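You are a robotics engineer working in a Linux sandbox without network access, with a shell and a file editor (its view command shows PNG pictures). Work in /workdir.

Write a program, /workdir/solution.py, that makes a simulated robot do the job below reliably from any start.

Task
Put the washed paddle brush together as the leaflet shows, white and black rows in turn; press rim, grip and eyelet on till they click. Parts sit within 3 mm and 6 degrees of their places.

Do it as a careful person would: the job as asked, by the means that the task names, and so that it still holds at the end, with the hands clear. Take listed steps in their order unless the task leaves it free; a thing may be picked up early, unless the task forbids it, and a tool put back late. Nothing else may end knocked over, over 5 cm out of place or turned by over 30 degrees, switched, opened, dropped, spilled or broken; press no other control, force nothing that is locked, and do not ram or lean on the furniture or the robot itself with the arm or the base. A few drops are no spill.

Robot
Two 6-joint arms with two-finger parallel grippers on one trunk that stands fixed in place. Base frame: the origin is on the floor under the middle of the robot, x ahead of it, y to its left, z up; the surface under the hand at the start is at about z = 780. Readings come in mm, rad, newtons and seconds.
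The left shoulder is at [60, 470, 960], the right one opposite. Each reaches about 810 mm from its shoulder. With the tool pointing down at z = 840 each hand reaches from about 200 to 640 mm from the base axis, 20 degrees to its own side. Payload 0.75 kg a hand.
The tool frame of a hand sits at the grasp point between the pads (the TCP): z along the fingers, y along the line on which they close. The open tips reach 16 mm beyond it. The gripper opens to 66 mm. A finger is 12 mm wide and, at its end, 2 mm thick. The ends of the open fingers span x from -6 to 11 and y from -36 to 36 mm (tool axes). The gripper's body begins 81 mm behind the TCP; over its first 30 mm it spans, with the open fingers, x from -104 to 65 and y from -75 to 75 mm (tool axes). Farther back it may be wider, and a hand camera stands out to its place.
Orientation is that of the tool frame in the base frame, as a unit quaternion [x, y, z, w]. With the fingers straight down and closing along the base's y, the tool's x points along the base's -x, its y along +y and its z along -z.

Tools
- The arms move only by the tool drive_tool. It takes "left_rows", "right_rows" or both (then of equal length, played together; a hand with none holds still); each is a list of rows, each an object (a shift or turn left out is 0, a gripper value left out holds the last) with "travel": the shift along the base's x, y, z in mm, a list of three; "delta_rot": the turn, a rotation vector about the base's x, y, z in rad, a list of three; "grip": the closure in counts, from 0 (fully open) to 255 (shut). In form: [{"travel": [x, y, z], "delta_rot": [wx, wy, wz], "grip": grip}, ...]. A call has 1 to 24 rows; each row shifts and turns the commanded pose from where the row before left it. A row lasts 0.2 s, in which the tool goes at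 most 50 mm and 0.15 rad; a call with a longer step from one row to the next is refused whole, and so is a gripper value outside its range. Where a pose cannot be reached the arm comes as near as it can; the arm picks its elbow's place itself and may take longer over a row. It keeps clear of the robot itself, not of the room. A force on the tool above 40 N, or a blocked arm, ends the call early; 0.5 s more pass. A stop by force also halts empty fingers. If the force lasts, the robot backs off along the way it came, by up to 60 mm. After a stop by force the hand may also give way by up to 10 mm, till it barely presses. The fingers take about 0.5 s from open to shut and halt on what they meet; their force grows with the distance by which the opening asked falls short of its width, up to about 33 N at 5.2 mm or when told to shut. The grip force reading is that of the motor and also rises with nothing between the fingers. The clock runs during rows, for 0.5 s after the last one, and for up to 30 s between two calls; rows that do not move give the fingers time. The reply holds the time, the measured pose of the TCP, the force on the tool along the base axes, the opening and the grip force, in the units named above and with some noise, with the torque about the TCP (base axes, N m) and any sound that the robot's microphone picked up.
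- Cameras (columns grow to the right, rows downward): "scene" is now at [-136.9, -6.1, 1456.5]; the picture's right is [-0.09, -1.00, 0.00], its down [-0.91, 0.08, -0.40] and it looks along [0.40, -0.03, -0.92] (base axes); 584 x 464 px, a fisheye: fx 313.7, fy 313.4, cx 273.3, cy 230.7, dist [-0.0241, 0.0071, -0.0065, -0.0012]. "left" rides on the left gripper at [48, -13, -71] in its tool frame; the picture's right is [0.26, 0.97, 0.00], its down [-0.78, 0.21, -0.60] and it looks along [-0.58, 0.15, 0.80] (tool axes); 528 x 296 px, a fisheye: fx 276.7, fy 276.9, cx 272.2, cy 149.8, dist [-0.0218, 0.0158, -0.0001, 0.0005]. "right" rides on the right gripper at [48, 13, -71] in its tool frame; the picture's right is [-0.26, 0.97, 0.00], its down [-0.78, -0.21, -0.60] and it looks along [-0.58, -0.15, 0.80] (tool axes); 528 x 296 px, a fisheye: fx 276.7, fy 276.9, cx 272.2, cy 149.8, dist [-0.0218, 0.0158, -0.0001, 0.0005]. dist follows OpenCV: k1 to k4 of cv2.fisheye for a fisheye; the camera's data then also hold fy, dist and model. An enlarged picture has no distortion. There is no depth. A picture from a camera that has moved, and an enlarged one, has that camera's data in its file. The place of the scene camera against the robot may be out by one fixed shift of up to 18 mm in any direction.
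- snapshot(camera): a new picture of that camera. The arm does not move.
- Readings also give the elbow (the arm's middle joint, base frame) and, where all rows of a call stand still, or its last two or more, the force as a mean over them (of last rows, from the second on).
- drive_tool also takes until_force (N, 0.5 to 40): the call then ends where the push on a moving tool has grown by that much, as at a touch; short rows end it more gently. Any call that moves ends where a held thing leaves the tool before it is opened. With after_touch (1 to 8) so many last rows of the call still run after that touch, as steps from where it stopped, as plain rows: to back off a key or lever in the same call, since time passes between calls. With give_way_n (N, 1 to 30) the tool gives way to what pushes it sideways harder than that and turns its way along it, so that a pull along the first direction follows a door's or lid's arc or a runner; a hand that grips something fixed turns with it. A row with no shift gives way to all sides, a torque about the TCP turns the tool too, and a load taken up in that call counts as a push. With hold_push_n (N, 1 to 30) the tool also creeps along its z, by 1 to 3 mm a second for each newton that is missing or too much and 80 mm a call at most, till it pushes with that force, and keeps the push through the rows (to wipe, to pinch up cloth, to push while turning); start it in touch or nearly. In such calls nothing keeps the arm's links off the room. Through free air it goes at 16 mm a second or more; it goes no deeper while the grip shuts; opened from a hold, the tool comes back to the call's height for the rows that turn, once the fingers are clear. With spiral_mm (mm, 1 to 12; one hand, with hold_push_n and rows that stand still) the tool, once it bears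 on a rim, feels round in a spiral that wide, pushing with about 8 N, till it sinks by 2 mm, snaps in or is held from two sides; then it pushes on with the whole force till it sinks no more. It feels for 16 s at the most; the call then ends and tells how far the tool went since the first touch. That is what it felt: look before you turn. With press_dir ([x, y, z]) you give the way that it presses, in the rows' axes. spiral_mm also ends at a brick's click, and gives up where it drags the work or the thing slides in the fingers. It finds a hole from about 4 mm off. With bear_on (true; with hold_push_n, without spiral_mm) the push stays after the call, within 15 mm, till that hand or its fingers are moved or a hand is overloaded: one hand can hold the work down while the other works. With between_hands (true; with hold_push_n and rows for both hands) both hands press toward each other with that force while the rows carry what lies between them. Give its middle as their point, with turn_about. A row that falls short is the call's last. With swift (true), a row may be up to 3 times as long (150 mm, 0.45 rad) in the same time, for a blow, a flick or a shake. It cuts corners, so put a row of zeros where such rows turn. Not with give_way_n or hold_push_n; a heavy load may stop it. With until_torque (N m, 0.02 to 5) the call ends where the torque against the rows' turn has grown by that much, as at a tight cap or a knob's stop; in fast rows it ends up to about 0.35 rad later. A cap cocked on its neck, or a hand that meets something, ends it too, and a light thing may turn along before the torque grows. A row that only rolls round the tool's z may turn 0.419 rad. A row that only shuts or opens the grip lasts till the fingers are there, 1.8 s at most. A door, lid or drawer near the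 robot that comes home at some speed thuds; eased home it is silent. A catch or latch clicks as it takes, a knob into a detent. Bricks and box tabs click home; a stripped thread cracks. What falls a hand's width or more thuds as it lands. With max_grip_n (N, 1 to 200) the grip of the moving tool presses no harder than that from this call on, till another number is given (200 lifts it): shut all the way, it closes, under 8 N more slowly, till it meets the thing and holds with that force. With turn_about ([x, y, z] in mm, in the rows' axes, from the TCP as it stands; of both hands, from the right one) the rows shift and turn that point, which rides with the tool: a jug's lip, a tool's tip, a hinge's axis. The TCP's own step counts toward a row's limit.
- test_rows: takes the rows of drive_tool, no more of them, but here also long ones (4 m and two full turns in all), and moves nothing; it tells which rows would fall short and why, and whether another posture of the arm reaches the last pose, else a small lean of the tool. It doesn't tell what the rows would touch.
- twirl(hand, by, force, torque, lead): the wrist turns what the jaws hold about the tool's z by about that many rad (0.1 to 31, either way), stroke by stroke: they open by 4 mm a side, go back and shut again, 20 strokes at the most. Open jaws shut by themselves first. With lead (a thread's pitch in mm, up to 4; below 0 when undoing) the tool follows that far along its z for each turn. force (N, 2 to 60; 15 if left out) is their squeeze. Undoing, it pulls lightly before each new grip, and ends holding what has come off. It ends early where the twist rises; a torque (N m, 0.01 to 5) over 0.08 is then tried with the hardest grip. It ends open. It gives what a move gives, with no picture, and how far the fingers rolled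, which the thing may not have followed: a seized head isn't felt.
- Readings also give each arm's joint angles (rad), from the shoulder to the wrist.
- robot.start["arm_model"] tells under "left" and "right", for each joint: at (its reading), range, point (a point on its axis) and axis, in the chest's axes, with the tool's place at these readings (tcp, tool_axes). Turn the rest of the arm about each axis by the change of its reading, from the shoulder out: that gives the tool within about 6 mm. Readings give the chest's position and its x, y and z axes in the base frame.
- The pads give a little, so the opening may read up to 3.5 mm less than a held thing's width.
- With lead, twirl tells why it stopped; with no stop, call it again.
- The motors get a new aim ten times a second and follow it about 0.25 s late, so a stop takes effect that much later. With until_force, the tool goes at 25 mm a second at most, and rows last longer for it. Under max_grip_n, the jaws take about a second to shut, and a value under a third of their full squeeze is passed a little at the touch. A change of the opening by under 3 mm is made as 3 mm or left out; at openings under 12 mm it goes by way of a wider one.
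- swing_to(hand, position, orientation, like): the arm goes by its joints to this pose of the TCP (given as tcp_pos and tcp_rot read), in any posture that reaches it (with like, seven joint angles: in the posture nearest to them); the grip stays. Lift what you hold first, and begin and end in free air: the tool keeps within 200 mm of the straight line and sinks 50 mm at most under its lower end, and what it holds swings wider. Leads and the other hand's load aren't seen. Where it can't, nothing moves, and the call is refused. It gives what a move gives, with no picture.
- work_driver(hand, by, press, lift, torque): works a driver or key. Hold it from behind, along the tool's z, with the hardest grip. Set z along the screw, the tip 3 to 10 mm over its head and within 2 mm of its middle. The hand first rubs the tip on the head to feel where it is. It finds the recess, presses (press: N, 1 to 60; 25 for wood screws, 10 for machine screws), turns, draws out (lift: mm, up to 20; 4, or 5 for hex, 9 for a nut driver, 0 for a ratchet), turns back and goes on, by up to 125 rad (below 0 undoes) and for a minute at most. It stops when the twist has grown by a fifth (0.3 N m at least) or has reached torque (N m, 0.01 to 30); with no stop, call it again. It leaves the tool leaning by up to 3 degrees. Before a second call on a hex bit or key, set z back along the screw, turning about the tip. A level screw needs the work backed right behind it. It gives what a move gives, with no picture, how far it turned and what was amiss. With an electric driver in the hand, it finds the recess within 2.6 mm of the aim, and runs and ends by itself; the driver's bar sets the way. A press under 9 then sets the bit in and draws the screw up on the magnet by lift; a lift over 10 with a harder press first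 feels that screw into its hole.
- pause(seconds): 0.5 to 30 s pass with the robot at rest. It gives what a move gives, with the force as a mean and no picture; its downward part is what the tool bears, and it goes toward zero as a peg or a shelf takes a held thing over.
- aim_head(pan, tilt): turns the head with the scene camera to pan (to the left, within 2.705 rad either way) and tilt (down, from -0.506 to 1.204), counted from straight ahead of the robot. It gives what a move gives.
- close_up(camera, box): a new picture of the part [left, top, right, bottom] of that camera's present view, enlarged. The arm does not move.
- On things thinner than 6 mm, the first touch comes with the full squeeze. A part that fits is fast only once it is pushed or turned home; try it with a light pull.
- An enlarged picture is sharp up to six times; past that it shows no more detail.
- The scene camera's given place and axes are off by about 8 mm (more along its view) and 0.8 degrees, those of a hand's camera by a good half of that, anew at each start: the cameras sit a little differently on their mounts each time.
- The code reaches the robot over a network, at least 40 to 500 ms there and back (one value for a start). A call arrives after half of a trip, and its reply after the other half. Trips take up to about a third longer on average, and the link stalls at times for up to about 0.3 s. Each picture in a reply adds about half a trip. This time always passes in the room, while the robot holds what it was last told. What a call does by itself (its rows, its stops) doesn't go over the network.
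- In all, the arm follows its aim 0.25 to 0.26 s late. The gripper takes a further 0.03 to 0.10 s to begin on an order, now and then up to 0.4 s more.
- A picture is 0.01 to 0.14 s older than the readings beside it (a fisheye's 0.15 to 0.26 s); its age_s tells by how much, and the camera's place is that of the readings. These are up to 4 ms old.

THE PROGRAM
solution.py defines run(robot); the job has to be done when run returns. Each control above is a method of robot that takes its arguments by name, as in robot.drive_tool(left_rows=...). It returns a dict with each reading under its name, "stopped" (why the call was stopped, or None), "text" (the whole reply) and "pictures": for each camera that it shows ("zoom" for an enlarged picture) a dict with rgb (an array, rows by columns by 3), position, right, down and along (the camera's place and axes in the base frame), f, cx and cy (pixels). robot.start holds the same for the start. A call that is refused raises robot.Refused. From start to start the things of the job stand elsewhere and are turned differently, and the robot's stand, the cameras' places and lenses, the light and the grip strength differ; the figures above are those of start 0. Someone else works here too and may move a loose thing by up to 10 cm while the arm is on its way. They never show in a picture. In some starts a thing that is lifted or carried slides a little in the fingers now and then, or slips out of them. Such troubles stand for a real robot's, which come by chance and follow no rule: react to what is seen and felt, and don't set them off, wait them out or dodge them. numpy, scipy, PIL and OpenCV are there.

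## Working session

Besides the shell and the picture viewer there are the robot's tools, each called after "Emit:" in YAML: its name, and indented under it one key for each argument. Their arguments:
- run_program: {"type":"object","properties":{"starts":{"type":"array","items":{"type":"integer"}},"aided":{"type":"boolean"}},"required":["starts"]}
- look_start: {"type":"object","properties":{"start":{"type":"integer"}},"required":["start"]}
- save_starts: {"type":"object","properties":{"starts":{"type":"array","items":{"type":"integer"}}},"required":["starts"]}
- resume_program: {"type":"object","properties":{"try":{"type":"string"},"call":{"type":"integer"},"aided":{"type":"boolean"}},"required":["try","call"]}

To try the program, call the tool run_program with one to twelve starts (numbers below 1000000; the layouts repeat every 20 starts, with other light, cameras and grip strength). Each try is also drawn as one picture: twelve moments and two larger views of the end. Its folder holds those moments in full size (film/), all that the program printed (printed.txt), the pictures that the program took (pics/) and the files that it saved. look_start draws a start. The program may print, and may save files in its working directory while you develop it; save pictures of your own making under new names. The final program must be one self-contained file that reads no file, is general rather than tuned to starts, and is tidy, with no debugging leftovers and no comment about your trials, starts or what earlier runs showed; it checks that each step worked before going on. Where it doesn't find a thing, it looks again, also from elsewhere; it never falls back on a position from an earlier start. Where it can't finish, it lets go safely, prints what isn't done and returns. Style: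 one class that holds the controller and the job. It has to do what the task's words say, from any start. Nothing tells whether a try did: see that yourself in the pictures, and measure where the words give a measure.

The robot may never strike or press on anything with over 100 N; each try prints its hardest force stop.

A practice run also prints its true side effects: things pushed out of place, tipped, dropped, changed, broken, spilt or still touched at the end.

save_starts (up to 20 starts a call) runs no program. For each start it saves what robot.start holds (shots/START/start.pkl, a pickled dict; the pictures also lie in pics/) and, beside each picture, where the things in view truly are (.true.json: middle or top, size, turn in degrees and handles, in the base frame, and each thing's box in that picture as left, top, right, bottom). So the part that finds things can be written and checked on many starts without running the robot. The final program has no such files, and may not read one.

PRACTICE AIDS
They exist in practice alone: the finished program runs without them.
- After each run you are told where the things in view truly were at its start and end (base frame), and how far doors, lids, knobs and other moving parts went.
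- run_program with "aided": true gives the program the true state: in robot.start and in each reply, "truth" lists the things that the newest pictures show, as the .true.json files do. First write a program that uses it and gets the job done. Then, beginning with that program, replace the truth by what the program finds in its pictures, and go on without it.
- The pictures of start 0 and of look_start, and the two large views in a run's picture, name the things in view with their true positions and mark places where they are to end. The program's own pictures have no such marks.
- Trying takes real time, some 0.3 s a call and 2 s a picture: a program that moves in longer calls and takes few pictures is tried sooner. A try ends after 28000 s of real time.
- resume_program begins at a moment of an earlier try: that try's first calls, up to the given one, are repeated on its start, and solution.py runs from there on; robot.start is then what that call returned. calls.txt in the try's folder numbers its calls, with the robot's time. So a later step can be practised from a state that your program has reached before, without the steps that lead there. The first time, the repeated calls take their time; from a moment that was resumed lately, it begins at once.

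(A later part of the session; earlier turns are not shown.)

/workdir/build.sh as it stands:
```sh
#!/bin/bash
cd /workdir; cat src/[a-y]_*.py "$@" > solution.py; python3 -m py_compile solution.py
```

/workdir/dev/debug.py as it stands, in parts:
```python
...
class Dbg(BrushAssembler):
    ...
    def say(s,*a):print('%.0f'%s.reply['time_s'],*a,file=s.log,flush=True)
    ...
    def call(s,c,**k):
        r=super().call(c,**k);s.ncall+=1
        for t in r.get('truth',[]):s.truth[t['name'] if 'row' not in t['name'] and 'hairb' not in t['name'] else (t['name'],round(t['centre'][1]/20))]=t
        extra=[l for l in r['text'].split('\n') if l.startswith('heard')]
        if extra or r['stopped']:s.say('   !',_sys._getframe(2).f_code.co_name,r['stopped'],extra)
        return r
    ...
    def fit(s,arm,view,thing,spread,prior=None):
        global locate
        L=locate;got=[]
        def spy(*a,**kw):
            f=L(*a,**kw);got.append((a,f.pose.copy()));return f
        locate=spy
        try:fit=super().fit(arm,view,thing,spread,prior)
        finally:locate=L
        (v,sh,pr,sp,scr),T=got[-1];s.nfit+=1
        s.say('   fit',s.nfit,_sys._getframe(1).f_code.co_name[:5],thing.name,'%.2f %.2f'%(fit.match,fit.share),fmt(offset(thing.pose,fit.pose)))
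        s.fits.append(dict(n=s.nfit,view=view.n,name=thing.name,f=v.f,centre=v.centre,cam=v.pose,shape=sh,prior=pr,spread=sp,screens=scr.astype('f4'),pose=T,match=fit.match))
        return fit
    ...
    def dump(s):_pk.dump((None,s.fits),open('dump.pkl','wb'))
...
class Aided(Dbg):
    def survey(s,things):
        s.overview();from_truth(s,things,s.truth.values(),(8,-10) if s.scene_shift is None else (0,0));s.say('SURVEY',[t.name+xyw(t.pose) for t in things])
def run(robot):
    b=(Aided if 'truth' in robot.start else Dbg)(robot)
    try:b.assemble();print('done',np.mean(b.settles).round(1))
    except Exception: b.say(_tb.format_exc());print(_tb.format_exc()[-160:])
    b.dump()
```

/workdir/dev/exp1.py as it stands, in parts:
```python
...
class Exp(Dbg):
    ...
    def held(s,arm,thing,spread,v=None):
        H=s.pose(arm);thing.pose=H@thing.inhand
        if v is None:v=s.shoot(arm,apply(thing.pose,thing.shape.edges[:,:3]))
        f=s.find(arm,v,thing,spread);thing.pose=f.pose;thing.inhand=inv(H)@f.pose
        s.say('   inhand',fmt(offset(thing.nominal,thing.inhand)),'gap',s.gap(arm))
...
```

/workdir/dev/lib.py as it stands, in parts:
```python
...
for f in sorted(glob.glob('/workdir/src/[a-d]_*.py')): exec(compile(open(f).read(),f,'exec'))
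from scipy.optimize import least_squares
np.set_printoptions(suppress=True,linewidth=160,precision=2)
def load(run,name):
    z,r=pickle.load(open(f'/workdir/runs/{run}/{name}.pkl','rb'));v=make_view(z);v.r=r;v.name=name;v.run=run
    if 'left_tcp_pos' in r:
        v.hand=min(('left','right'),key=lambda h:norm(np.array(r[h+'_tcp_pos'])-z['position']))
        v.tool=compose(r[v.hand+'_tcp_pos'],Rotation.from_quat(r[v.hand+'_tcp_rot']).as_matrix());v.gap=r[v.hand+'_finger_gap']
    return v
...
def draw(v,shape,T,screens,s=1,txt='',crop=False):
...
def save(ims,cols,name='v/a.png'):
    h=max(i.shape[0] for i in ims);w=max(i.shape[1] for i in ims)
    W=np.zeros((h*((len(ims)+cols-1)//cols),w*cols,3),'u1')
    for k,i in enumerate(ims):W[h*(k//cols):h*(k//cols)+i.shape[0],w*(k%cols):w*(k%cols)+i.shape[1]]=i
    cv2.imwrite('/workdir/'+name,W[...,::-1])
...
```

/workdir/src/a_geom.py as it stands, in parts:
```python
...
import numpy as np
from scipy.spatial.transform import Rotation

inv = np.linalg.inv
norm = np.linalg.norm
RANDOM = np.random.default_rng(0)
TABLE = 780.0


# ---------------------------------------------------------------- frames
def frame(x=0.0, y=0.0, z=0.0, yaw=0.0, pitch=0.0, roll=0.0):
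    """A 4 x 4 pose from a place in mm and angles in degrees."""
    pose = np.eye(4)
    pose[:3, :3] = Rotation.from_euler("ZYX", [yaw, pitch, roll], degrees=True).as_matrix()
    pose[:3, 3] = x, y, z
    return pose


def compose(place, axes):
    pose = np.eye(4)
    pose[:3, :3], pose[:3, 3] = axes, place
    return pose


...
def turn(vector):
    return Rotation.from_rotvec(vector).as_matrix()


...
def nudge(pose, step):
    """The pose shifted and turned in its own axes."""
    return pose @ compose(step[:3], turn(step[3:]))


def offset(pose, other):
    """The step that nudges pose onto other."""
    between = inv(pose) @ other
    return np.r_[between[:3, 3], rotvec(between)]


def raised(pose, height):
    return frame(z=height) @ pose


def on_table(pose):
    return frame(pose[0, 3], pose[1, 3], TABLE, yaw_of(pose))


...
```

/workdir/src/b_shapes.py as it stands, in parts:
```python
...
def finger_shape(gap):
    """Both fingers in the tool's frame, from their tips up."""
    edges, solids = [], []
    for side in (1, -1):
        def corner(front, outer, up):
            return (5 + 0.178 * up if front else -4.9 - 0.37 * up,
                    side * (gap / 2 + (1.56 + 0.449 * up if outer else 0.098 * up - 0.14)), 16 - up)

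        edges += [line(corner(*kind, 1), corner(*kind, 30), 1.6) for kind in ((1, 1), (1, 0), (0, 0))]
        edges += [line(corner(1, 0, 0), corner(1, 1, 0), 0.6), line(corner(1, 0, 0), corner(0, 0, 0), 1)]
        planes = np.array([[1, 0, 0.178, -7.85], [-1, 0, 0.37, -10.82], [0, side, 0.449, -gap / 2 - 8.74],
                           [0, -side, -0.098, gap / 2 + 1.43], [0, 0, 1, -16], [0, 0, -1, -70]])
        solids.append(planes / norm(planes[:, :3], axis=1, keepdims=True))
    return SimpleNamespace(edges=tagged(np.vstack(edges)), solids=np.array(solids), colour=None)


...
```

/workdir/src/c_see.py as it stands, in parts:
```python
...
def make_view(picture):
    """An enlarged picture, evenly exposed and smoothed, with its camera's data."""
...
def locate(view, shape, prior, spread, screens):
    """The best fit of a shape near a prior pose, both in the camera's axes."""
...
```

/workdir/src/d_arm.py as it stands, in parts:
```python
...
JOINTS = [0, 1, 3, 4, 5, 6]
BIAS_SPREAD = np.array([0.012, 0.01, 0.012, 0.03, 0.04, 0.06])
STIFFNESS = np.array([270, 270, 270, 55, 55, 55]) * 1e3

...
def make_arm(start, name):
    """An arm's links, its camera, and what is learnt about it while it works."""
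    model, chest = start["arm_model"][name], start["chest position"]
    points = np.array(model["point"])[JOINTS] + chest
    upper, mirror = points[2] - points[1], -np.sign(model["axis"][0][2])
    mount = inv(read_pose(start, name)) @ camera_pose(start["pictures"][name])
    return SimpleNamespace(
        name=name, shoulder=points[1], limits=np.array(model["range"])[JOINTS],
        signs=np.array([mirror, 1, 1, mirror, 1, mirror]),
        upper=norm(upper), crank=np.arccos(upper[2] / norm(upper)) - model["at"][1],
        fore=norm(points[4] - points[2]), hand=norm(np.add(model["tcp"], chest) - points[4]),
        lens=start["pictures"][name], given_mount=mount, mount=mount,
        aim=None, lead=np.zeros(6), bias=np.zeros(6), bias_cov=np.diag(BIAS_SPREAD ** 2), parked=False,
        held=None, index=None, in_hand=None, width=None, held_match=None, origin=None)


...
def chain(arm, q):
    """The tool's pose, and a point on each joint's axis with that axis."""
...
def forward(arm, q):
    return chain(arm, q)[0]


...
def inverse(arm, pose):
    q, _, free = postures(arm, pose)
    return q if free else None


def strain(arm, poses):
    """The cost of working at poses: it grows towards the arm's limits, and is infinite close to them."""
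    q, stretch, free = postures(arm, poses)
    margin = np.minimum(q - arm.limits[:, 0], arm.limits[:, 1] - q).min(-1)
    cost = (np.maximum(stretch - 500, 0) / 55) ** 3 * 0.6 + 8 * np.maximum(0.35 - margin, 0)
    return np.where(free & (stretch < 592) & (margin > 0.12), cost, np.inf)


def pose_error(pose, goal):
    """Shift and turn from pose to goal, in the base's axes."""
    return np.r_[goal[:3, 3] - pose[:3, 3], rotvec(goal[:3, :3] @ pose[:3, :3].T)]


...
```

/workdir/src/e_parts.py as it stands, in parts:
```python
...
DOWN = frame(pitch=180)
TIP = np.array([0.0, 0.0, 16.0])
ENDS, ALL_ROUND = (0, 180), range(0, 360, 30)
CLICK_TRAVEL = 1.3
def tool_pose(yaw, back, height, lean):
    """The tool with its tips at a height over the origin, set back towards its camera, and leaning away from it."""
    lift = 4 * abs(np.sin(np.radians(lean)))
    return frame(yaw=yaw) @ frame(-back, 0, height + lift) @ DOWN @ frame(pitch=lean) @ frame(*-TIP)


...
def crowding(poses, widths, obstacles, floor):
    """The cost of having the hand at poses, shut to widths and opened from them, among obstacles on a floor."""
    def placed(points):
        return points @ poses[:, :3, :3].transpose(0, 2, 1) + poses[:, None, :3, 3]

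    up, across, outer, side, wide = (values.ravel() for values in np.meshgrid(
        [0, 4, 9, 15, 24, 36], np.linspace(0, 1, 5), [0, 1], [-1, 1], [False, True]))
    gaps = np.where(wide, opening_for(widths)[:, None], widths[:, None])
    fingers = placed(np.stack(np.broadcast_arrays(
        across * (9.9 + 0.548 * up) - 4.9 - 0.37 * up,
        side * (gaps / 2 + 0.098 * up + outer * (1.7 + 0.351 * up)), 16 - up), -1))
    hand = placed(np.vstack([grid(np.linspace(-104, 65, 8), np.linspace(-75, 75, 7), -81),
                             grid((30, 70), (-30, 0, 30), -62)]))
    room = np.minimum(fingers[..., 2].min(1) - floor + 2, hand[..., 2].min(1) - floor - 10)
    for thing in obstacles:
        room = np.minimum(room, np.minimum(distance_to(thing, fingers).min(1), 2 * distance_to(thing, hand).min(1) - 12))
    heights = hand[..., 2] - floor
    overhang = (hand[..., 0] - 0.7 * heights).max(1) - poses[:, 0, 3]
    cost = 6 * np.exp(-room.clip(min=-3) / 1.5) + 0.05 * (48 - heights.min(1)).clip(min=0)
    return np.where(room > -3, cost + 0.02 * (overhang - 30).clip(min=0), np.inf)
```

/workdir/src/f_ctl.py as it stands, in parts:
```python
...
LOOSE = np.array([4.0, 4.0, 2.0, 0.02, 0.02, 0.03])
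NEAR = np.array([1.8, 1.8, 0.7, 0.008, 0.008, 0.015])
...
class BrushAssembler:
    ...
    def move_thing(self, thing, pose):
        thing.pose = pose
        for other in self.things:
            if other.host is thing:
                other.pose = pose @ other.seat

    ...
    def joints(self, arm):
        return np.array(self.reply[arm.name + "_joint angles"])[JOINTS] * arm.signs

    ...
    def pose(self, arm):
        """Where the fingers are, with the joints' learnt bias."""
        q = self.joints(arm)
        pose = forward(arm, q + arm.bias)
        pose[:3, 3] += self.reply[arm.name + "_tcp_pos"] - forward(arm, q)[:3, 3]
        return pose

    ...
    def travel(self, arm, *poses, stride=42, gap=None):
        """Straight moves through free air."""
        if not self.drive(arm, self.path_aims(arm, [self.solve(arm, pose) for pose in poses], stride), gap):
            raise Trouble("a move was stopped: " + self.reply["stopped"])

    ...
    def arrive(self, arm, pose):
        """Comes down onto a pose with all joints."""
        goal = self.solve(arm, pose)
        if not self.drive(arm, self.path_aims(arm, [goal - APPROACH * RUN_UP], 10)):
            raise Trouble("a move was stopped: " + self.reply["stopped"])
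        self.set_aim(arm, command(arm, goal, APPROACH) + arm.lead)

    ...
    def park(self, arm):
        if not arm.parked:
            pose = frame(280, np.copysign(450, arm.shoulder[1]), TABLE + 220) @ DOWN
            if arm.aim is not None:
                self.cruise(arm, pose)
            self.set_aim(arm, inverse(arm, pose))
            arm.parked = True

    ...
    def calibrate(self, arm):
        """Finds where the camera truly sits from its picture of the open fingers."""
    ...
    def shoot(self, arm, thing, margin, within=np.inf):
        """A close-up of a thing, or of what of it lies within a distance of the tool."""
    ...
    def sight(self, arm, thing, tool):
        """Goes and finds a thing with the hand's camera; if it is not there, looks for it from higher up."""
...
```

```bash
cd /workdir && cat > dev/show.py <<'EOF'
import sys
from lib import *
def getfit(run,fits,n):
    d=[f for f in fits if f['n']==n][0];rgb=cv2.imread('/workdir/runs/%s/view%03d.jpg'%(run,d['view']))[...,::-1]
    v=make_view(dict(rgb=rgb,f=d['f'],cx=d['centre'][0],cy=d['centre'][1],position=d['cam'][:3,3],right=d['cam'][:3,0],down=d['cam'][:3,1],along=d['cam'][:3,2]));return v,d
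_d={}
def fits_of(run):
    if run not in _d:_d[run]=pickle.load(open(f'/workdir/runs/{run}/dump.pkl','rb'))[1]
    return _d[run]
if __name__=='__main__':
    import os
    if os.path.exists('v/a.png'):os.remove('v/a.png')
    cols,sc=int(sys.argv[1]),float(sys.argv[2]);ims=[]
    for n in sys.argv[3:]:
        if '_' in n:a,b=n.split('_');run='%03d_start%s'%(int(a),b);continue
        v,d=getfit(run,fits_of(run),int(n.rstrip('cp')));ims.append(draw(v,d['shape'],d['prior'] if 'p' in n else d['pose'],d['screens'],sc,'%s %s %s %.2f'%(run.split('start')[1],n,d['name'],d['match']),'c' in n))
    save(ims,cols)
EOF
python3 dev/show.py 3 .85 19_6 19 19_4 10 18 19_5 186 190 193
```

```text
(no output)
```

View /workdir/v/a.png

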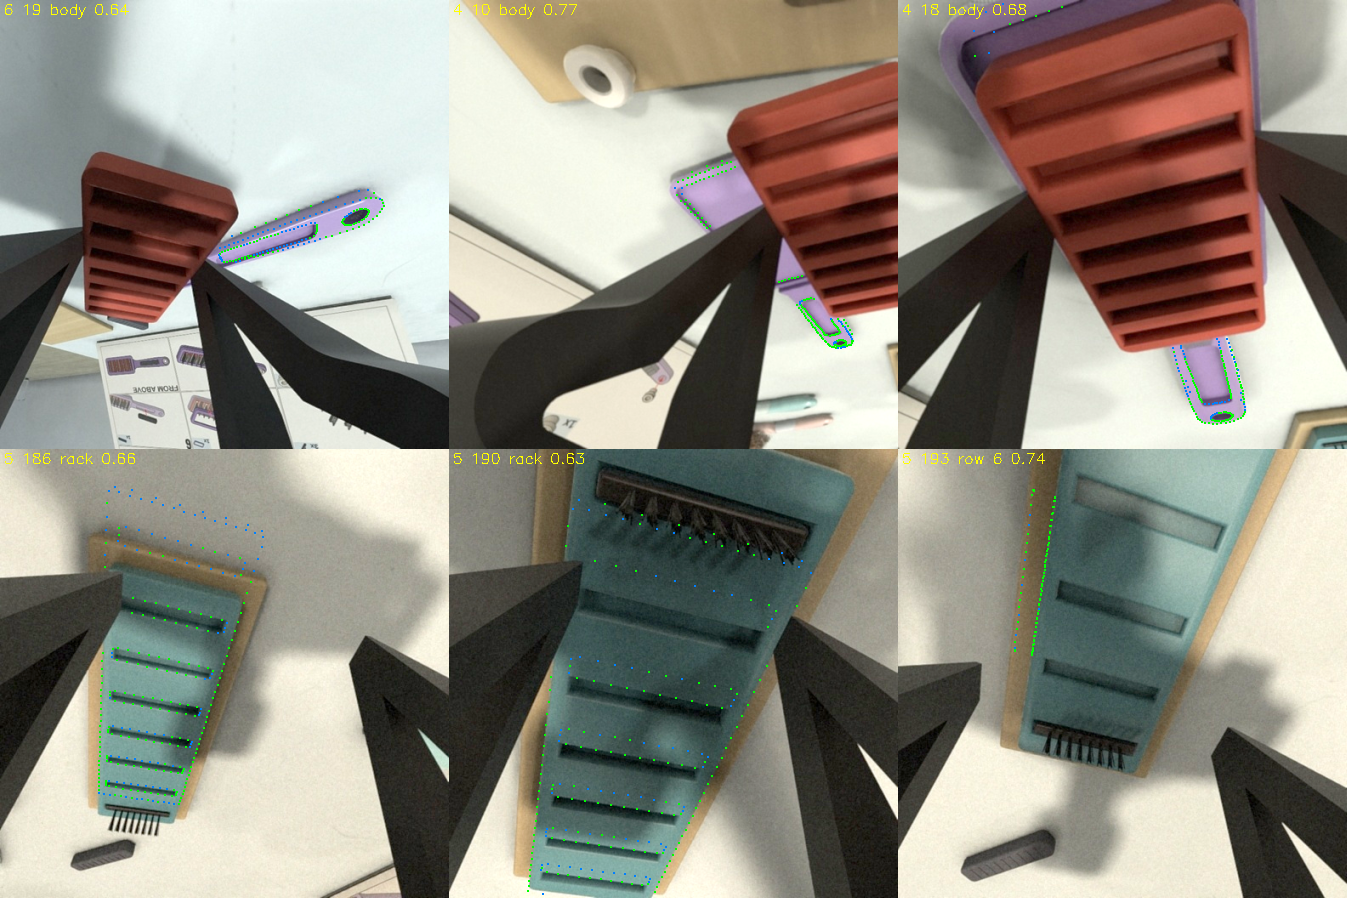

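```bash
cd /workdir && grep -l -i "bias\|least_squares" dev/an*.py dev/kin.py dev/t*.py; cat dev/an2.py | cut -c1-200; ls runs; python3 - <<'EOF'
import pickle
m,f=pickle.load(open('/workdir/runs/018_start15/dump.pkl','rb'));print(len(m),len(f),f[5].keys())
EOF
```

```text
import sys,pickle,numpy as np,cv2
sys.path.insert(0,'dev')
from kin import *
n=sys.argv[1]
st=pickle.load(open(f'shots/{n}/start.pkl','rb'));P,log=pickle.load(open(f'runs/006_start{n}/log.pkl','rb'))
a=Arm(st,'left')
def shift(A,B):
    A=cv2.GaussianBlur(A,(0,0),1);B=cv2.GaussianBlur(B,(0,0),1)
    p=cv2.goodFeaturesToTrack(A,200,0.03,8)
    q,s,e=cv2.calcOpticalFlowPyrLK(A,B,p,None,winSize=(25,25),maxLevel=3)
    M,inl=cv2.estimateAffinePartial2D(p[s>0],q[s>0],ransacReprojThreshold=1.0)
    return M@[264,264,1]-264, np.arctan2(M[1,0],M[0,0])
def ray(z,u):return z['right']*(u[0]-z['cx'])/z['f']+z['down']*(u[1]-z['cy'])/z['f']+z['along']
def hit(z,u):
    d=ray(z,u);return z['position']+d*(797-z['position'][2])/d[2]
out={}
for (t0,q0,z0,r0),(t1,q1,z1,r1) in zip(log,log[1:]):
    s,rot=shift(z0['rgb'],z1['rgb'])
    true=hit(z0,np.array([264,264])-s)-hit(z0,[264,264])
    read=hit(z1,[264,264])-hit(z0,[264,264])
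    dq=(np.array(r1['left_joint angles'])-r0['left_joint angles'])[[0,1,3,4,5,6]]*1e3
    out.setdefault(t1,[]).append(((q1-q0)[t1]*1e3,dq,true[:2],read[:2]))
for j,L in out.items():
    print('joint',j)
    Rd=np.array([l[3] for l in L]);u=np.linalg.svd(Rd)[2][0];u*=np.sign(sum(l[0]*(l[3]@u) for l in L));v=np.array([-u[1],u[0]])
    print(' cmd ',' '.join('%5.1f'%l[0] for l in L))
    print(' dq  ',' '.join('%5.0f'%l[1][j] for l in L))
    print(' oth ',' '.join('%5.0f'%(np.abs(l[1]).sum()-abs(l[1][j])) for l in L))
    print(' read',' '.join('%5.2f'%(l[3]@u) for l in L))
    print(' true',' '.join('%5.2f'%(l[2]@u) for l in L))
    print(' cum ',' '.join('%5.2f'%x for x in np.cumsum([(l[2]-l[3])@u for l in L])))
    print(' side',' '.join('%5.2f'%(l[2]@v) for l in L))
002_start1
003_start0
004_start0
005_start0
005_start16
005_start3
005_start6
006_start1
006_start3
007_start16
007_start3
007_start6
008_start3
009_start3
010_start3
011_start3
012_start3
013_start3
014_start3
015_start3
016_start3
017_start15
018_start15
019_start2
019_start4
019_start5
019_start6Traceback (most recent call last):
  File "<stdin>", line 2, in <module>
FileNotFoundError: [Errno 2] No such file or directory: '/workdir/runs/018_start15/dump.pkl'
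```

```bash
cd /workdir && python3 - <<'EOF'
import re
s=open('dev/debug.py').read()
s=s.replace("screens=scr.astype('f4'),pose=T,match=fit.match))","screens=scr.astype('f4'),pose=T,match=fit.match,share=fit.share,q=s.joints(arm),bias=arm.bias.copy(),mount=arm.mount,arm=arm.name,tcp=s.reply[arm.name+'_tcp_pos'],held=arm.held and arm.held.name,who=_sys._getframe(1).f_code.co_name,time=s.reply['time_s']))")
open('dev/debug.py','w').write(s)
EOF
cat > dev/exp6.py <<'EOF'
def run(robot):
    b=Aided(robot);L,R=b.arms
    try:
        for a in b.arms:b.park(a)
        for a in b.arms:b.calibrate(a)
        b.survey([b.body,b.rack,*(p for p in b.parts if p.name[:3]!='row')])
        for arm,t in((L,b.rack),(R,b.body)):
            b.sight(arm,t,t.pose@tool_pose(0,0,0,10));P=[]
            while len(P)<26:
                x=RANDOM.uniform(-60,60)-(40 if t is b.body else 0)
                T=on_table(t.pose)@frame(x)@tool_pose(RANDOM.uniform(0,360),RANDOM.uniform(-10,40),RANDOM.uniform(50,75),RANDOM.uniform(-25,30))
                if strain(arm,T)<4:P.append(T)
            P.sort(key=lambda T:inverse(arm,T)[5]);P=P[::2]+P[1::2][::-1]
            for T in P:
                b.travel(arm,raised(T,10))
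                for k in range(2):
                    if k:b.arrive(arm,T)
                    for j in range(2):
                        if j:q=b.joints(arm);b.call('pause',seconds=1);b.say('dq',(b.joints(arm)-q)*1e3)
                        v=b.shoot(arm,t,8,130);f=b.fit(arm,v,t,NEAR*1.5 if j or k else LOOSE*[1.5,1.5,1.5,1,1,1])
                        if f.match>.65:b.move_thing(t,f.pose)
    except Exception: b.say(_tb.format_exc());print(_tb.format_exc()[-160:])
    b.dump()
EOF
./build.sh dev/debug.py dev/exp6.py
```

```text
(no output)
```

Emit:
run_program:
  starts: [2,5]
  aided: true

```text
start 2: the program ran to its end; ended at 534 s after 487 calls; force stops 0; side effects: none; picture: runs/020_start2/film.png
truly, at the start (base frame, mm): paddle brush body middle [461.0, -112.0, 785.0], turned -98.0 degrees; pin row middle [323.0, 222.0, 803.0], turned -76.0 degrees; bristle row middle [349.0, 117.0, 802.0], turned -76.0 degrees; pin row middle [330.0, 196.0, 803.0], turned -76.0 degrees; bristle row middle [355.0, 91.0, 802.0], turned -76.0 degrees; pin row middle [336.0, 170.0, 803.0], turned -76.0 degrees; bristle row middle [362.0, 65.0, 802.0], turned -76.0 degrees; pin row middle [343.0, 144.0, 803.0], turned -76.0 degrees; slotted cushion middle [404.0, -150.0, 790.0], turned -4.0 degrees; brush rim middle [418.0, -335.0, 793.0], turned -90.0 degrees; handle grip middle [298.0, -155.0, 786.0], turned -179.0 degrees; hanging eyelet middle [535.0, -154.0, 788.0], turned 139.0 degrees; drying rack middle [343.0, 144.0, 788.0], turned -76.0 degrees; brush parts board middle [430.0, -335.0, 787.0], turned -90.0 degrees; brush leaflet middle [696.0, -145.0, 913.0], turned -92.0 degrees
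truly, at the end (base frame, mm): paddle brush body middle [461.0, -112.0, 785.0], turned -98.0 degrees; pin row middle [323.0, 222.0, 803.0], turned -76.0 degrees; bristle row middle [349.0, 117.0, 802.0], turned -76.0 degrees; pin row middle [330.0, 196.0, 803.0], turned -76.0 degrees; bristle row middle [355.0, 91.0, 802.0], turned -76.0 degrees; pin row middle [336.0, 170.0, 803.0], turned -76.0 degrees; bristle row middle [362.0, 65.0, 802.0], turned -76.0 degrees; pin row middle [343.0, 144.0, 803.0], turned -76.0 degrees; slotted cushion middle [404.0, -150.0, 790.0], turned -4.0 degrees; brush rim middle [418.0, -335.0, 793.0], turned -90.0 degrees; handle grip middle [298.0, -155.0, 786.0], turned -179.0 degrees; hanging eyelet middle [535.0, -154.0, 788.0], turned 139.0 degrees; brush parts board middle [430.0, -335.0, 787.0], turned -90.0 degrees; brush leaflet middle [696.0, -145.0, 913.0], turned -92.0 degrees; drying rack middle [343.0, 144.0, 788.0], turned -76.0 degrees; sideboard top drawer middle [442.0, 302.0, 640.0], slid to 0.0 (shut 0.0, open 400.0)
truly, parts that move: sideboard top drawer slides from 0 (shut) to 400 (open) mm: 0 at the start, 0 to 0 on the way, 0 at the end

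start 5: the program ran to its end; ended at 701 s after 488 calls; force stops 0; side effects: none; picture: runs/020_start5/film.png
truly, at the start (base frame, mm): paddle brush body middle [467.0, -118.0, 785.0], turned -101.0 degrees; pin row middle [383.0, 224.0, 803.0], turned -85.0 degrees; bristle row middle [393.0, 117.0, 802.0], turned -85.0 degrees; pin row middle [385.0, 198.0, 803.0], turned -85.0 degrees; bristle row middle [396.0, 90.0, 802.0], turned -85.0 degrees; pin row middle [388.0, 171.0, 803.0], turned -85.0 degrees; bristle row middle [398.0, 63.0, 802.0], turned -85.0 degrees; pin row middle [391.0, 144.0, 803.0], turned -85.0 degrees; slotted cushion middle [421.0, -192.0, 792.0], turned 152.0 degrees; brush rim middle [413.0, -345.0, 793.0], turned -87.0 degrees; handle grip middle [384.0, -43.0, 786.0], turned 48.0 degrees; hanging eyelet middle [272.0, -405.0, 788.0], turned 124.0 degrees; drying rack middle [391.0, 144.0, 788.0], turned -85.0 degrees; brush parts board middle [425.0, -344.0, 787.0], turned -87.0 degrees
truly, at the end (base frame, mm): paddle brush body middle [467.0, -118.0, 785.0], turned -101.0 degrees; pin row middle [383.0, 224.0, 803.0], turned -85.0 degrees; bristle row middle [393.0, 117.0, 802.0], turned -85.0 degrees; pin row middle [385.0, 198.0, 803.0], turned -85.0 degrees; bristle row middle [396.0, 90.0, 802.0], turned -85.0 degrees; pin row middle [388.0, 171.0, 803.0], turned -85.0 degrees; bristle row middle [398.0, 63.0, 802.0], turned -85.0 degrees; pin row middle [391.0, 144.0, 803.0], turned -85.0 degrees; slotted cushion middle [421.0, -192.0, 792.0], turned 152.0 degrees; brush rim middle [413.0, -345.0, 793.0], turned -87.0 degrees; handle grip middle [384.0, -43.0, 786.0], turned 48.0 degrees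; hanging eyelet middle [272.0, -405.0, 788.0], turned 124.0 degrees; brush leaflet middle [728.0, -127.0, 913.0], turned -101.0 degrees; drying rack middle [391.0, 144.0, 788.0], turned -85.0 degrees; brush parts board middle [425.0, -344.0, 787.0], turned -87.0 degrees; hairbrush middle [624.0, 190.0, 796.0], turned 1.0 degrees
truly, parts that move: sideboard top drawer slides from 0 (shut) to 400 (open) mm: 0 at the start, 0 to 0 on the way, 0 at the end
```

```bash
cd /workdir && cat > dev/an7.py <<'EOF'
import sys
from show import *
for n in sys.argv[1:]:
  F=[f for f in fits_of('020_start'+n) if f['who']=='run'];st=pickle.load(open(f'/workdir/shots/{n}/start.pkl','rb'))
  for side in('left','right'):
    arm=make_arm(st,side);f=[x for x in F if x['arm']==side]
    rel=np.array([x['mount']@x['pose'] for x in f]);q=np.array([x['q'] for x in f]);m=np.array([x['match'] for x in f])
    W=np.array([forward(arm,a)@r for a,r in zip(q,rel)]);ok=m>.68
    for k in(0,2):
        d=np.array([offset(W[i],W[i+1])[:3] for i in range(k,len(f),4) if ok[i] and ok[i+1]]);print(n,side,'before/after pause',('travel','','arrive')[k],len(d),np.median(norm(d,axis=1)).round(2),np.percentile(norm(d,axis=1),90).round(2),'dq',np.abs(q[k+1::4]-q[k::4]).mean(0)*1e3)
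    idx=np.array([i for i in range(1,len(f),2) if ok[i]])
    def feats(a):
        T,o,ax=chain(arm,a);cm=T[:3,3]-T[:3,2]*90
        return np.cross(ax,cm-o)[:,2]/100
    tau=np.array([feats(a) for a in q]);back=np.array([(np.sign(q[i]-q[max(i-2,0)])) for i in range(len(q))])
    def res(x,model):
        T=nudge(on_table(W[idx[0]]),np.r_[x[:2],0,0,0,x[2]]);out=[]
        for i in idx:
            b=x[3:9].copy()
            if 'c' in model:b+=x[9:15]*tau[i]
            if 'b' in model:b+=x[15:21]*np.tanh(tau[i]*20)
            if 'd' in model:b+=x[21:27]*back[i]
            mid=forward(arm,q[i]+b);S=mid@(compose(x[27:30],turn(x[30:33])) if 'm' in model else np.eye(4))@rel[i]
            e=pose_error(compose(mid[:3,3],np.eye(3)),T@inv(S)@compose(mid[:3,3],np.eye(3)));out.append(e*[1,1,1,100,100,100])
        return np.r_[np.ravel(out),x[3:27]/.05,x[27:30]/2,x[30:33]/.02]
    for model in('','m','c','b','d','cbdm'):
        r=least_squares(res,np.zeros(33),args=(model,),loss='soft_l1',x_scale=np.r_[1,1,np.full(25,.01),1,1,1,.01,.01,.01]);e=r.fun[:-30].reshape(-1,6)
        print('  %-5s'%model,len(idx),'mad',1.48*np.median(abs(e),0),'bias',(r.x[3:9]*1e3).round(),*[(r.x[s]*k).round(1) for c,s,k in(('c',slice(9,15),1e3),('b',slice(15,21),1e3),('d',slice(21,27),1e3),('m',slice(27,33),np.r_[1,1,1,1e3,1e3,1e3])) if c==model])
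EOF
python3 dev/an7.py 2 5
```

```text
2 left before/after pause travel 25 0.91 1.83 dq [0.27 1.23 2.23 1.58 1.12 0.85]
2 left before/after pause arrive 26 0.97 1.59 dq [0.77 0.81 1.54 1.58 1.   0.58]
        51 mad [2.48 2.6  1.51 1.51 0.91 0.18] bias [-24.  -6.   2.  37.  23. -50.]
  m     51 mad [0.46 0.44 0.38 0.33 0.42 0.14] bias [ -0.  -5.   0.  36.  25. -35.] [  3.8  -0.1   0.1   2.7 -12.7   4.7]
  c     51 mad [2.37 2.33 1.44 1.49 1.02 0.21] bias [-15.   8.   4.  39.  25. -50.] [-0.   2.   3.9 15.1  4.4  0. ]
  b     51 mad [2.3  2.26 1.44 1.5  0.9  0.18] bias [-27.  -4.   4.  37.  21. -49.] [-0.   4.4 -3.6 -0.2  1.9  0. ]
  d     51 mad [2.39 2.49 1.56 1.51 0.96 0.18] bias [-26.  -6.   3.  37.  22. -50.] [ 0.3  0.1 -0.2 -0.4 -1.1 -0.2]
  cbdm  51 mad [0.41 0.44 0.35 0.32 0.37 0.14] bias [  0.   0.  -1.  36.  25. -35.]
2 right before/after pause travel 25 1.23 2.34 dq [0.38 1.46 2.92 1.77 2.   0.65]
2 right before/after pause arrive 24 1.64 2.16 dq [0.27 1.04 1.23 1.19 1.08 0.65]
        49 mad [3.23 3.32 0.95 0.58 0.4  0.38] bias [ 31.  16. -27.  59.  27. -38.]
  m     49 mad [0.35 0.57 0.74 0.5  0.37 0.33] bias [  2.   5.  -2.  60.  13. -28.] [ 4.1  0.2 -1.1 -0.   1.8  4. ]
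  c     49 mad [2.95 2.69 0.84 0.53 0.55 0.41] bias [ 13.   4. -33.  61.  25. -35.] [ 0.  -2.  -3.2 16.8  9.8  0. ]
  b     49 mad [2.77 2.83 0.9  0.56 0.49 0.39] bias [ 40.   8. -13.  60.  26. -36.] [ 0.  -7.9 13.   3.4  2.4  0. ]
  d     49 mad [3.01 3.06 0.81 0.54 0.44 0.46] bias [ 16.  16. -26.  59.  26. -38.] [-1.1  0.1 -0.9 -0.4 -0.4 -1.2]
  cbdm  49 mad [0.42 0.63 0.65 0.51 0.37 0.33] bias [  2.  -2.  -6.  60.  12. -28.]
5 left before/after pause travel 25 0.7 1.04 dq [0.15 1.92 3.04 1.38 1.73 0.38]
5 left before/after pause arrive 25 0.74 1.21 dq [0.5  1.35 2.   1.73 1.31 1.19]
        51 mad [2.51 2.72 1.2  1.35 1.04 0.18] bias [-28.  -2.   5.  -7. -39.  41.]
  m     51 mad [0.46 0.37 0.35 0.28 0.46 0.19] bias [  2.  -2.   6.  -9. -39.  48.] [  3.6  -0.1  -0.2  -1.4 -12.   -5.8]
  c     51 mad [2.15 2.55 1.06 1.38 1.19 0.2 ] bias [-27.  -6.  32.  -7. -39.  44.] [ 0.  -0.8 10.2  9.1  2.8  0. ]
  b     51 mad [2.66 2.59 1.17 1.36 1.   0.17] bias [-43.  -2.   4.  -7. -41.  43.] [ 0.   2.2 -4.4 -1.   1.2  0. ]
  d     51 mad [2.37 2.97 1.03 1.32 1.11 0.24] bias [-20.  -4.   8.  -7. -41.  41.] [-0.1  0.6 -0.6  1.5 -0.5  0.3]
  cbdm  51 mad [0.38 0.31 0.39 0.3  0.36 0.18] bias [  2.  -3.  -1.  -9. -39.  48.]
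5 right before/after pause travel 22 0.74 1.36 dq [0.31 1.73 2.54 1.65 1.62 0.73]
5 right before/after pause arrive 25 0.68 1.25 dq [0.85 1.04 2.35 1.27 1.42 0.77]
        52 mad [3.56 3.82 0.93 0.98 0.95 0.18] bias [-12.  -2.   5.  77. -43. -24.]
  m     52 mad [0.4  0.6  0.81 0.22 0.47 0.2 ] bias [ -1.   6.  -3.  75. -43. -27.] [ 4.  -0.  -1.5 -0.7 -8.3  3.9]
  c     52 mad [3.02 3.46 0.78 1.09 1.04 0.21] bias [ -6. -13.  49.  77. -44. -24.] [ 0.  -1.8 14.3 11.5 -0.4  0. ]
  b     52 mad [3.23 3.41 0.87 1.11 1.14 0.28] bias [-11.  -1.   3.  77. -44. -23.] [-0.   0.9 -2.9  3.3  3.4  0. ]
  d     52 mad [3.41 3.52 0.82 0.97 1.   0.24] bias [ -2.  -3.   7.  76. -45. -24.] [ 0.8  0.5  0.2  2.4 -0.9  0.5]
  cbdm  52 mad [0.36 0.59 0.64 0.31 0.47 0.19] bias [ -2.  -8.  -2.  75. -45. -27.]
```

```bash
cd /workdir && cat > dev/an8.py <<'EOF'
from show import *
run='019_start5';v,d=getfit(run,fits_of(run),185)
for k in range(6):
    f=locate(v,d['shape'],d['prior'],d['spread']*(1+k//3),d['screens']);print(round(f.match,2),round(f.share,2),offset(d['prior'],f.pose)*[1,1,1,57,57,57])
print(inv(d['cam'])[2,:3],(d['cam']@d['prior'])[:3,3])
save([draw(v,d['shape'],T,d['screens'],1.2,'',True) for T in(d['prior'],d['pose'])],2)
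for n in('2','5'):
  F=[f for f in fits_of('020_start'+n) if f['who']=='run']
  for t in('rack','body'):print(t,np.percentile([f['match'] for f in F if f['name']==t],[0,5,25,50,75,100]))
EOF
python3 dev/an8.py
```

```text
0.6 0.79 [-12.39   1.04  -8.51   0.22   2.6    1.86]
0.6 0.79 [-12.4    1.04  -8.5    0.21   2.6    1.86]
0.6 0.79 [-12.39   1.05  -8.5    0.22   2.58   1.87]
0.61 0.79 [-13.37   1.03  -8.11   0.3    3.24   1.89]
0.61 0.79 [-13.33   1.03  -8.12   0.26   3.2    1.89]
0.61 0.79 [-13.34   1.02  -8.12   0.25   3.21   1.89]
[ 0.19 -0.56 -0.8 ] [390.84 133.06 782.45]
rack [0.48 0.77 0.84 0.87 0.89 0.94]
body [0.62 0.68 0.74 0.77 0.79 0.83]
rack [0.51 0.81 0.83 0.86 0.89 0.93]
body [0.5  0.71 0.78 0.8  0.84 0.9 ]
```

View /workdir/v/a.png

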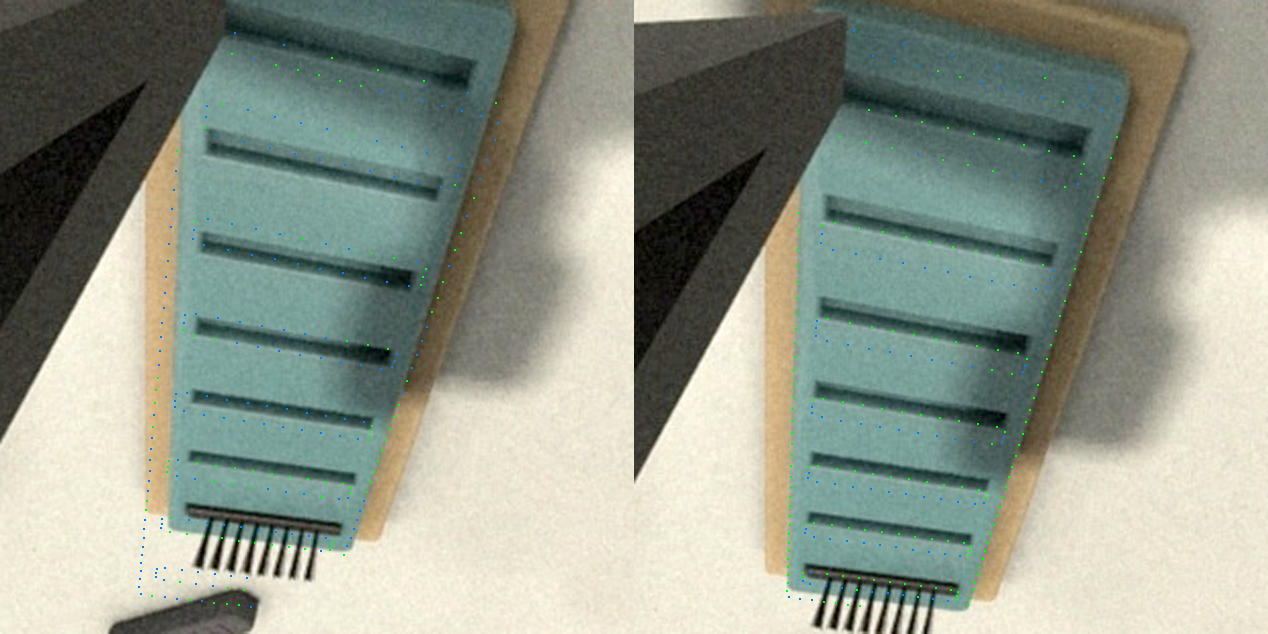

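```bash
cd /workdir && python3 - <<'EOF'
s=open('src/a_geom.py').read()
s=s.replace("from scipy.spatial","from scipy.optimize import least_squares\nfrom scipy.spatial")
s=s.replace("TABLE = 780.0\n","TABLE = 780.0\nTIP = np.array([3.9, 0.0, 16.0])  # the middle of the fingers' ends in the tool's frame\n")
open('src/a_geom.py','w').write(s)
s=open('src/e_parts.py').read()
s=s.replace("TIP = np.array([0.0, 0.0, 16.0])\n","")
s=s.replace("across * (9.9 + 0.548 * up) - 4.9 - 0.37 * up,","across * (9.9 + 0.548 * up) - 1 - 0.37 * up,")
open('src/e_parts.py','w').write(s)
s=open('src/b_shapes.py').read()
s=s.replace("(5 + 0.178 * up if front else -4.9 - 0.37 * up,","(8.9 + 0.178 * up if front else -1 - 0.37 * up,")
s=s.replace("[[1, 0, 0.178, -7.85], [-1, 0, 0.37, -10.82],","[[1, 0, 0.178, -11.75], [-1, 0, 0.37, -6.92],")
open('src/b_shapes.py','w').write(s)
s=open('src/d_arm.py').read()
s=s.replace("BIAS_SPREAD = np.array([0.012, 0.01, 0.012, 0.03, 0.04, 0.06])\n","")
s=s.replace("bias=np.zeros(6), bias_cov=np.diag(BIAS_SPREAD ** 2), parked=False,","bias=np.zeros(6), parked=False,")
s+='''

def tool_at(arm, q, place, bias):
    """The tool's pose from the readings of the joints and of its place, which is the finer one."""
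    pose = forward(arm, q + bias)
    pose[:3, 3] += place - forward(arm, q)[:3, 3]
    return pose


def fit_arm(arm, mount, sightings, guess):
    """The joints' bias and the camera's mount by which sightings of one level thing agree, and that thing's pose.

    A sighting holds the readings of the joints and of the tool's place, and the thing's pose in the camera's axes.
    """
    spread = np.array([0.006, 0.008, 0.008, 0.06, 0.05, 0.06, 0.3, 0.3, 0.8, 0.01, 0.01, 0.01,
                       100, 100, 6, 0.004, 0.004, 1])

    def unpack(values):
        bias, camera, thing = np.split(values * spread, 3)
        return bias, nudge(frame(*TIP), camera) @ frame(*-TIP) @ mount, nudge(guess, thing)

    def misfits(values):
        bias, camera, thing = unpack(values)
        return np.array([offset(thing, tool_at(arm, q, place, bias) @ camera @ pose) for q, place, pose in sightings]
                        ) / [0.5, 0.5, 0.6, 0.006, 0.006, 0.003]

    values, weights = np.zeros(18), 1
    for width in (12, 6, 4, 4):
        values = least_squares(lambda x: np.r_[(misfits(x) * weights).ravel(), x], values, ftol=1e-3).x
        errors = norm(misfits(values), axis=1, keepdims=True)
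        weights = 1 / (1 + (errors / max(width, np.median(errors))) ** 2)
    return *unpack(values), errors
'''
open('src/d_arm.py','w').write(s)
EOF
cat > dev/an9.py <<'EOF'
from show import *
rs=np.random.default_rng(1)
for n in ('2','5'):
  F=[f for f in fits_of('020_start'+n) if f['who']=='run'];st=pickle.load(open(f'/workdir/shots/{n}/start.pkl','rb'))
  for side in('left','right'):
    arm=make_arm(st,side);f=[x for x in F if x['arm']==side][1::4];mount=frame(3.9)@f[0]['mount'];mid=frame(-40 if side=='right' else 0)
    S=[(x['q'],np.array(x['tcp']),x['pose']@mid) for x in f];guess=on_table(forward(arm,S[0][0])@mount@S[0][2])
    order=np.argsort([s[0][5] for s in S])
    for k in(3,5,8,26):
        out=[]
        for rep in range(4 if k<26 else 1):
            idx=[rs.choice(c) for c in np.array_split(order,k)];t=time.time()
            b,m,T,err=fit_arm(arm,mount,[S[i] for i in idx],guess);t=time.time()-t
            W=[tool_at(arm,q,p,b)@m@P for q,p,P in S];e=np.array([offset(T,w) for w in W])*[1,1,1,57,57,57]
            out.append(np.percentile(abs(e),80,axis=0))
        print(n,side,k,np.mean(out,0),(b*1e3).round(),np.median(err).round(1),'%.1fs'%t,T[:3,3].round(1),offset(mount,m)[3:]*1e3)
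EOF
python3 dev/an9.py
```

```text
2 left 3 [0.47 0.48 0.39 0.36 0.24 0.1 ] [  0.  -4.  -2.  32.  26. -43.] 0.6 0.2s [335.7 140.7 780.3] [-11.32  -5.7   -2.6 ]
2 left 5 [0.39 0.29 0.41 0.3  0.21 0.08] [ -0.  -1.  -3.  36.  26. -42.] 0.6 0.3s [335.  140.4 779.3] [-13.64  -5.82  -2.13]
2 left 8 [0.29 0.21 0.27 0.3  0.19 0.06] [ -0.  -1.  -3.  34.  26. -40.] 0.8 0.5s [335.6 140.3 779.7] [-12.94  -5.71  -2.36]
2 left 26 [0.2  0.14 0.25 0.29 0.2  0.06] [ -0.  -2.  -4.  33.  27. -40.] 0.9 1.1s [336.  140.  780.1] [-12.27  -5.75  -2.37]
2 right 3 [0.53 0.63 0.71 0.39 0.44 0.19] [ -0.   4.   1.  57.  10. -31.] 0.9 0.1s [ 461.6 -142.1  779. ] [ 1.91 -1.47 -0.87]
2 right 5 [0.45 0.39 0.67 0.34 0.29 0.16] [ -0.   2.  -1.  54.  13. -31.] 1.6 0.2s [ 461.  -141.2  780.5] [ 2.72 -3.3  -1.43]
2 right 8 [0.35 0.36 0.57 0.31 0.27 0.17] [ -0.   4.   3.  54.   5. -29.] 1.3 0.3s [ 461.2 -141.   778.1] [ 2.98 -1.31 -0.35]
2 right 26 [0.25 0.19 0.45 0.27 0.25 0.17] [ -0.   3.   0.  52.  11. -27.] 1.3 0.9s [ 460.7 -140.6  780.5] [ 1.92 -1.24 -0.39]
5 left 3 [0.62 0.47 0.45 0.41 0.2  0.13] [  0.   1.   1.  -6. -35.  50.] 0.8 0.1s [397.8 144.  780. ] [-13.18   0.61  -1.48]
5 left 5 [0.41 0.35 0.36 0.51 0.28 0.13] [  0.   1.   2.  -5. -37.  50.] 1.1 0.2s [397.4 143.7 779.6] [-11.93  -1.57  -3.71]
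5 left 8 [0.37 0.29 0.38 0.43 0.22 0.14] [ -0.   0.  -0.  -4. -35.  48.] 1.1 0.3s [397.5 143.5 780.3] [-12.31  -0.94  -2.32]
5 left 26 [0.3  0.19 0.29 0.41 0.18 0.1 ] [  0.  -1.   3.  -5. -38.  51.] 1.2 0.9s [397.4 143.7 779.9] [-12.21  -0.9   -2.69]
5 right 3 [0.63 0.86 1.14 0.37 0.32 0.23] [ -0.   1.  -0.  77. -44. -20.] 1.9 0.1s [ 478.3 -152.1  779.5] [-6.97 -0.89  0.25]
5 right 5 [0.62 0.72 0.99 0.36 0.33 0.22] [ -0.   5.  -2.  71. -46. -22.] 1.3 0.2s [ 478.1 -150.6  779. ] [-7.42  0.13  0.54]
5 right 8 [0.47 0.53 0.73 0.33 0.28 0.18] [ -0.   6.  -2.  72. -46. -29.] 1.6 0.3s [ 478.  -151.   778.5] [-8.46 -0.45  0.89]
5 right 26 [0.43 0.29 0.69 0.26 0.31 0.13] [ -0.   3.  -2.  70. -45. -32.] 1.3 1.0s [ 477.9 -150.5  780.4] [-7.1   2.06  2.07]
```

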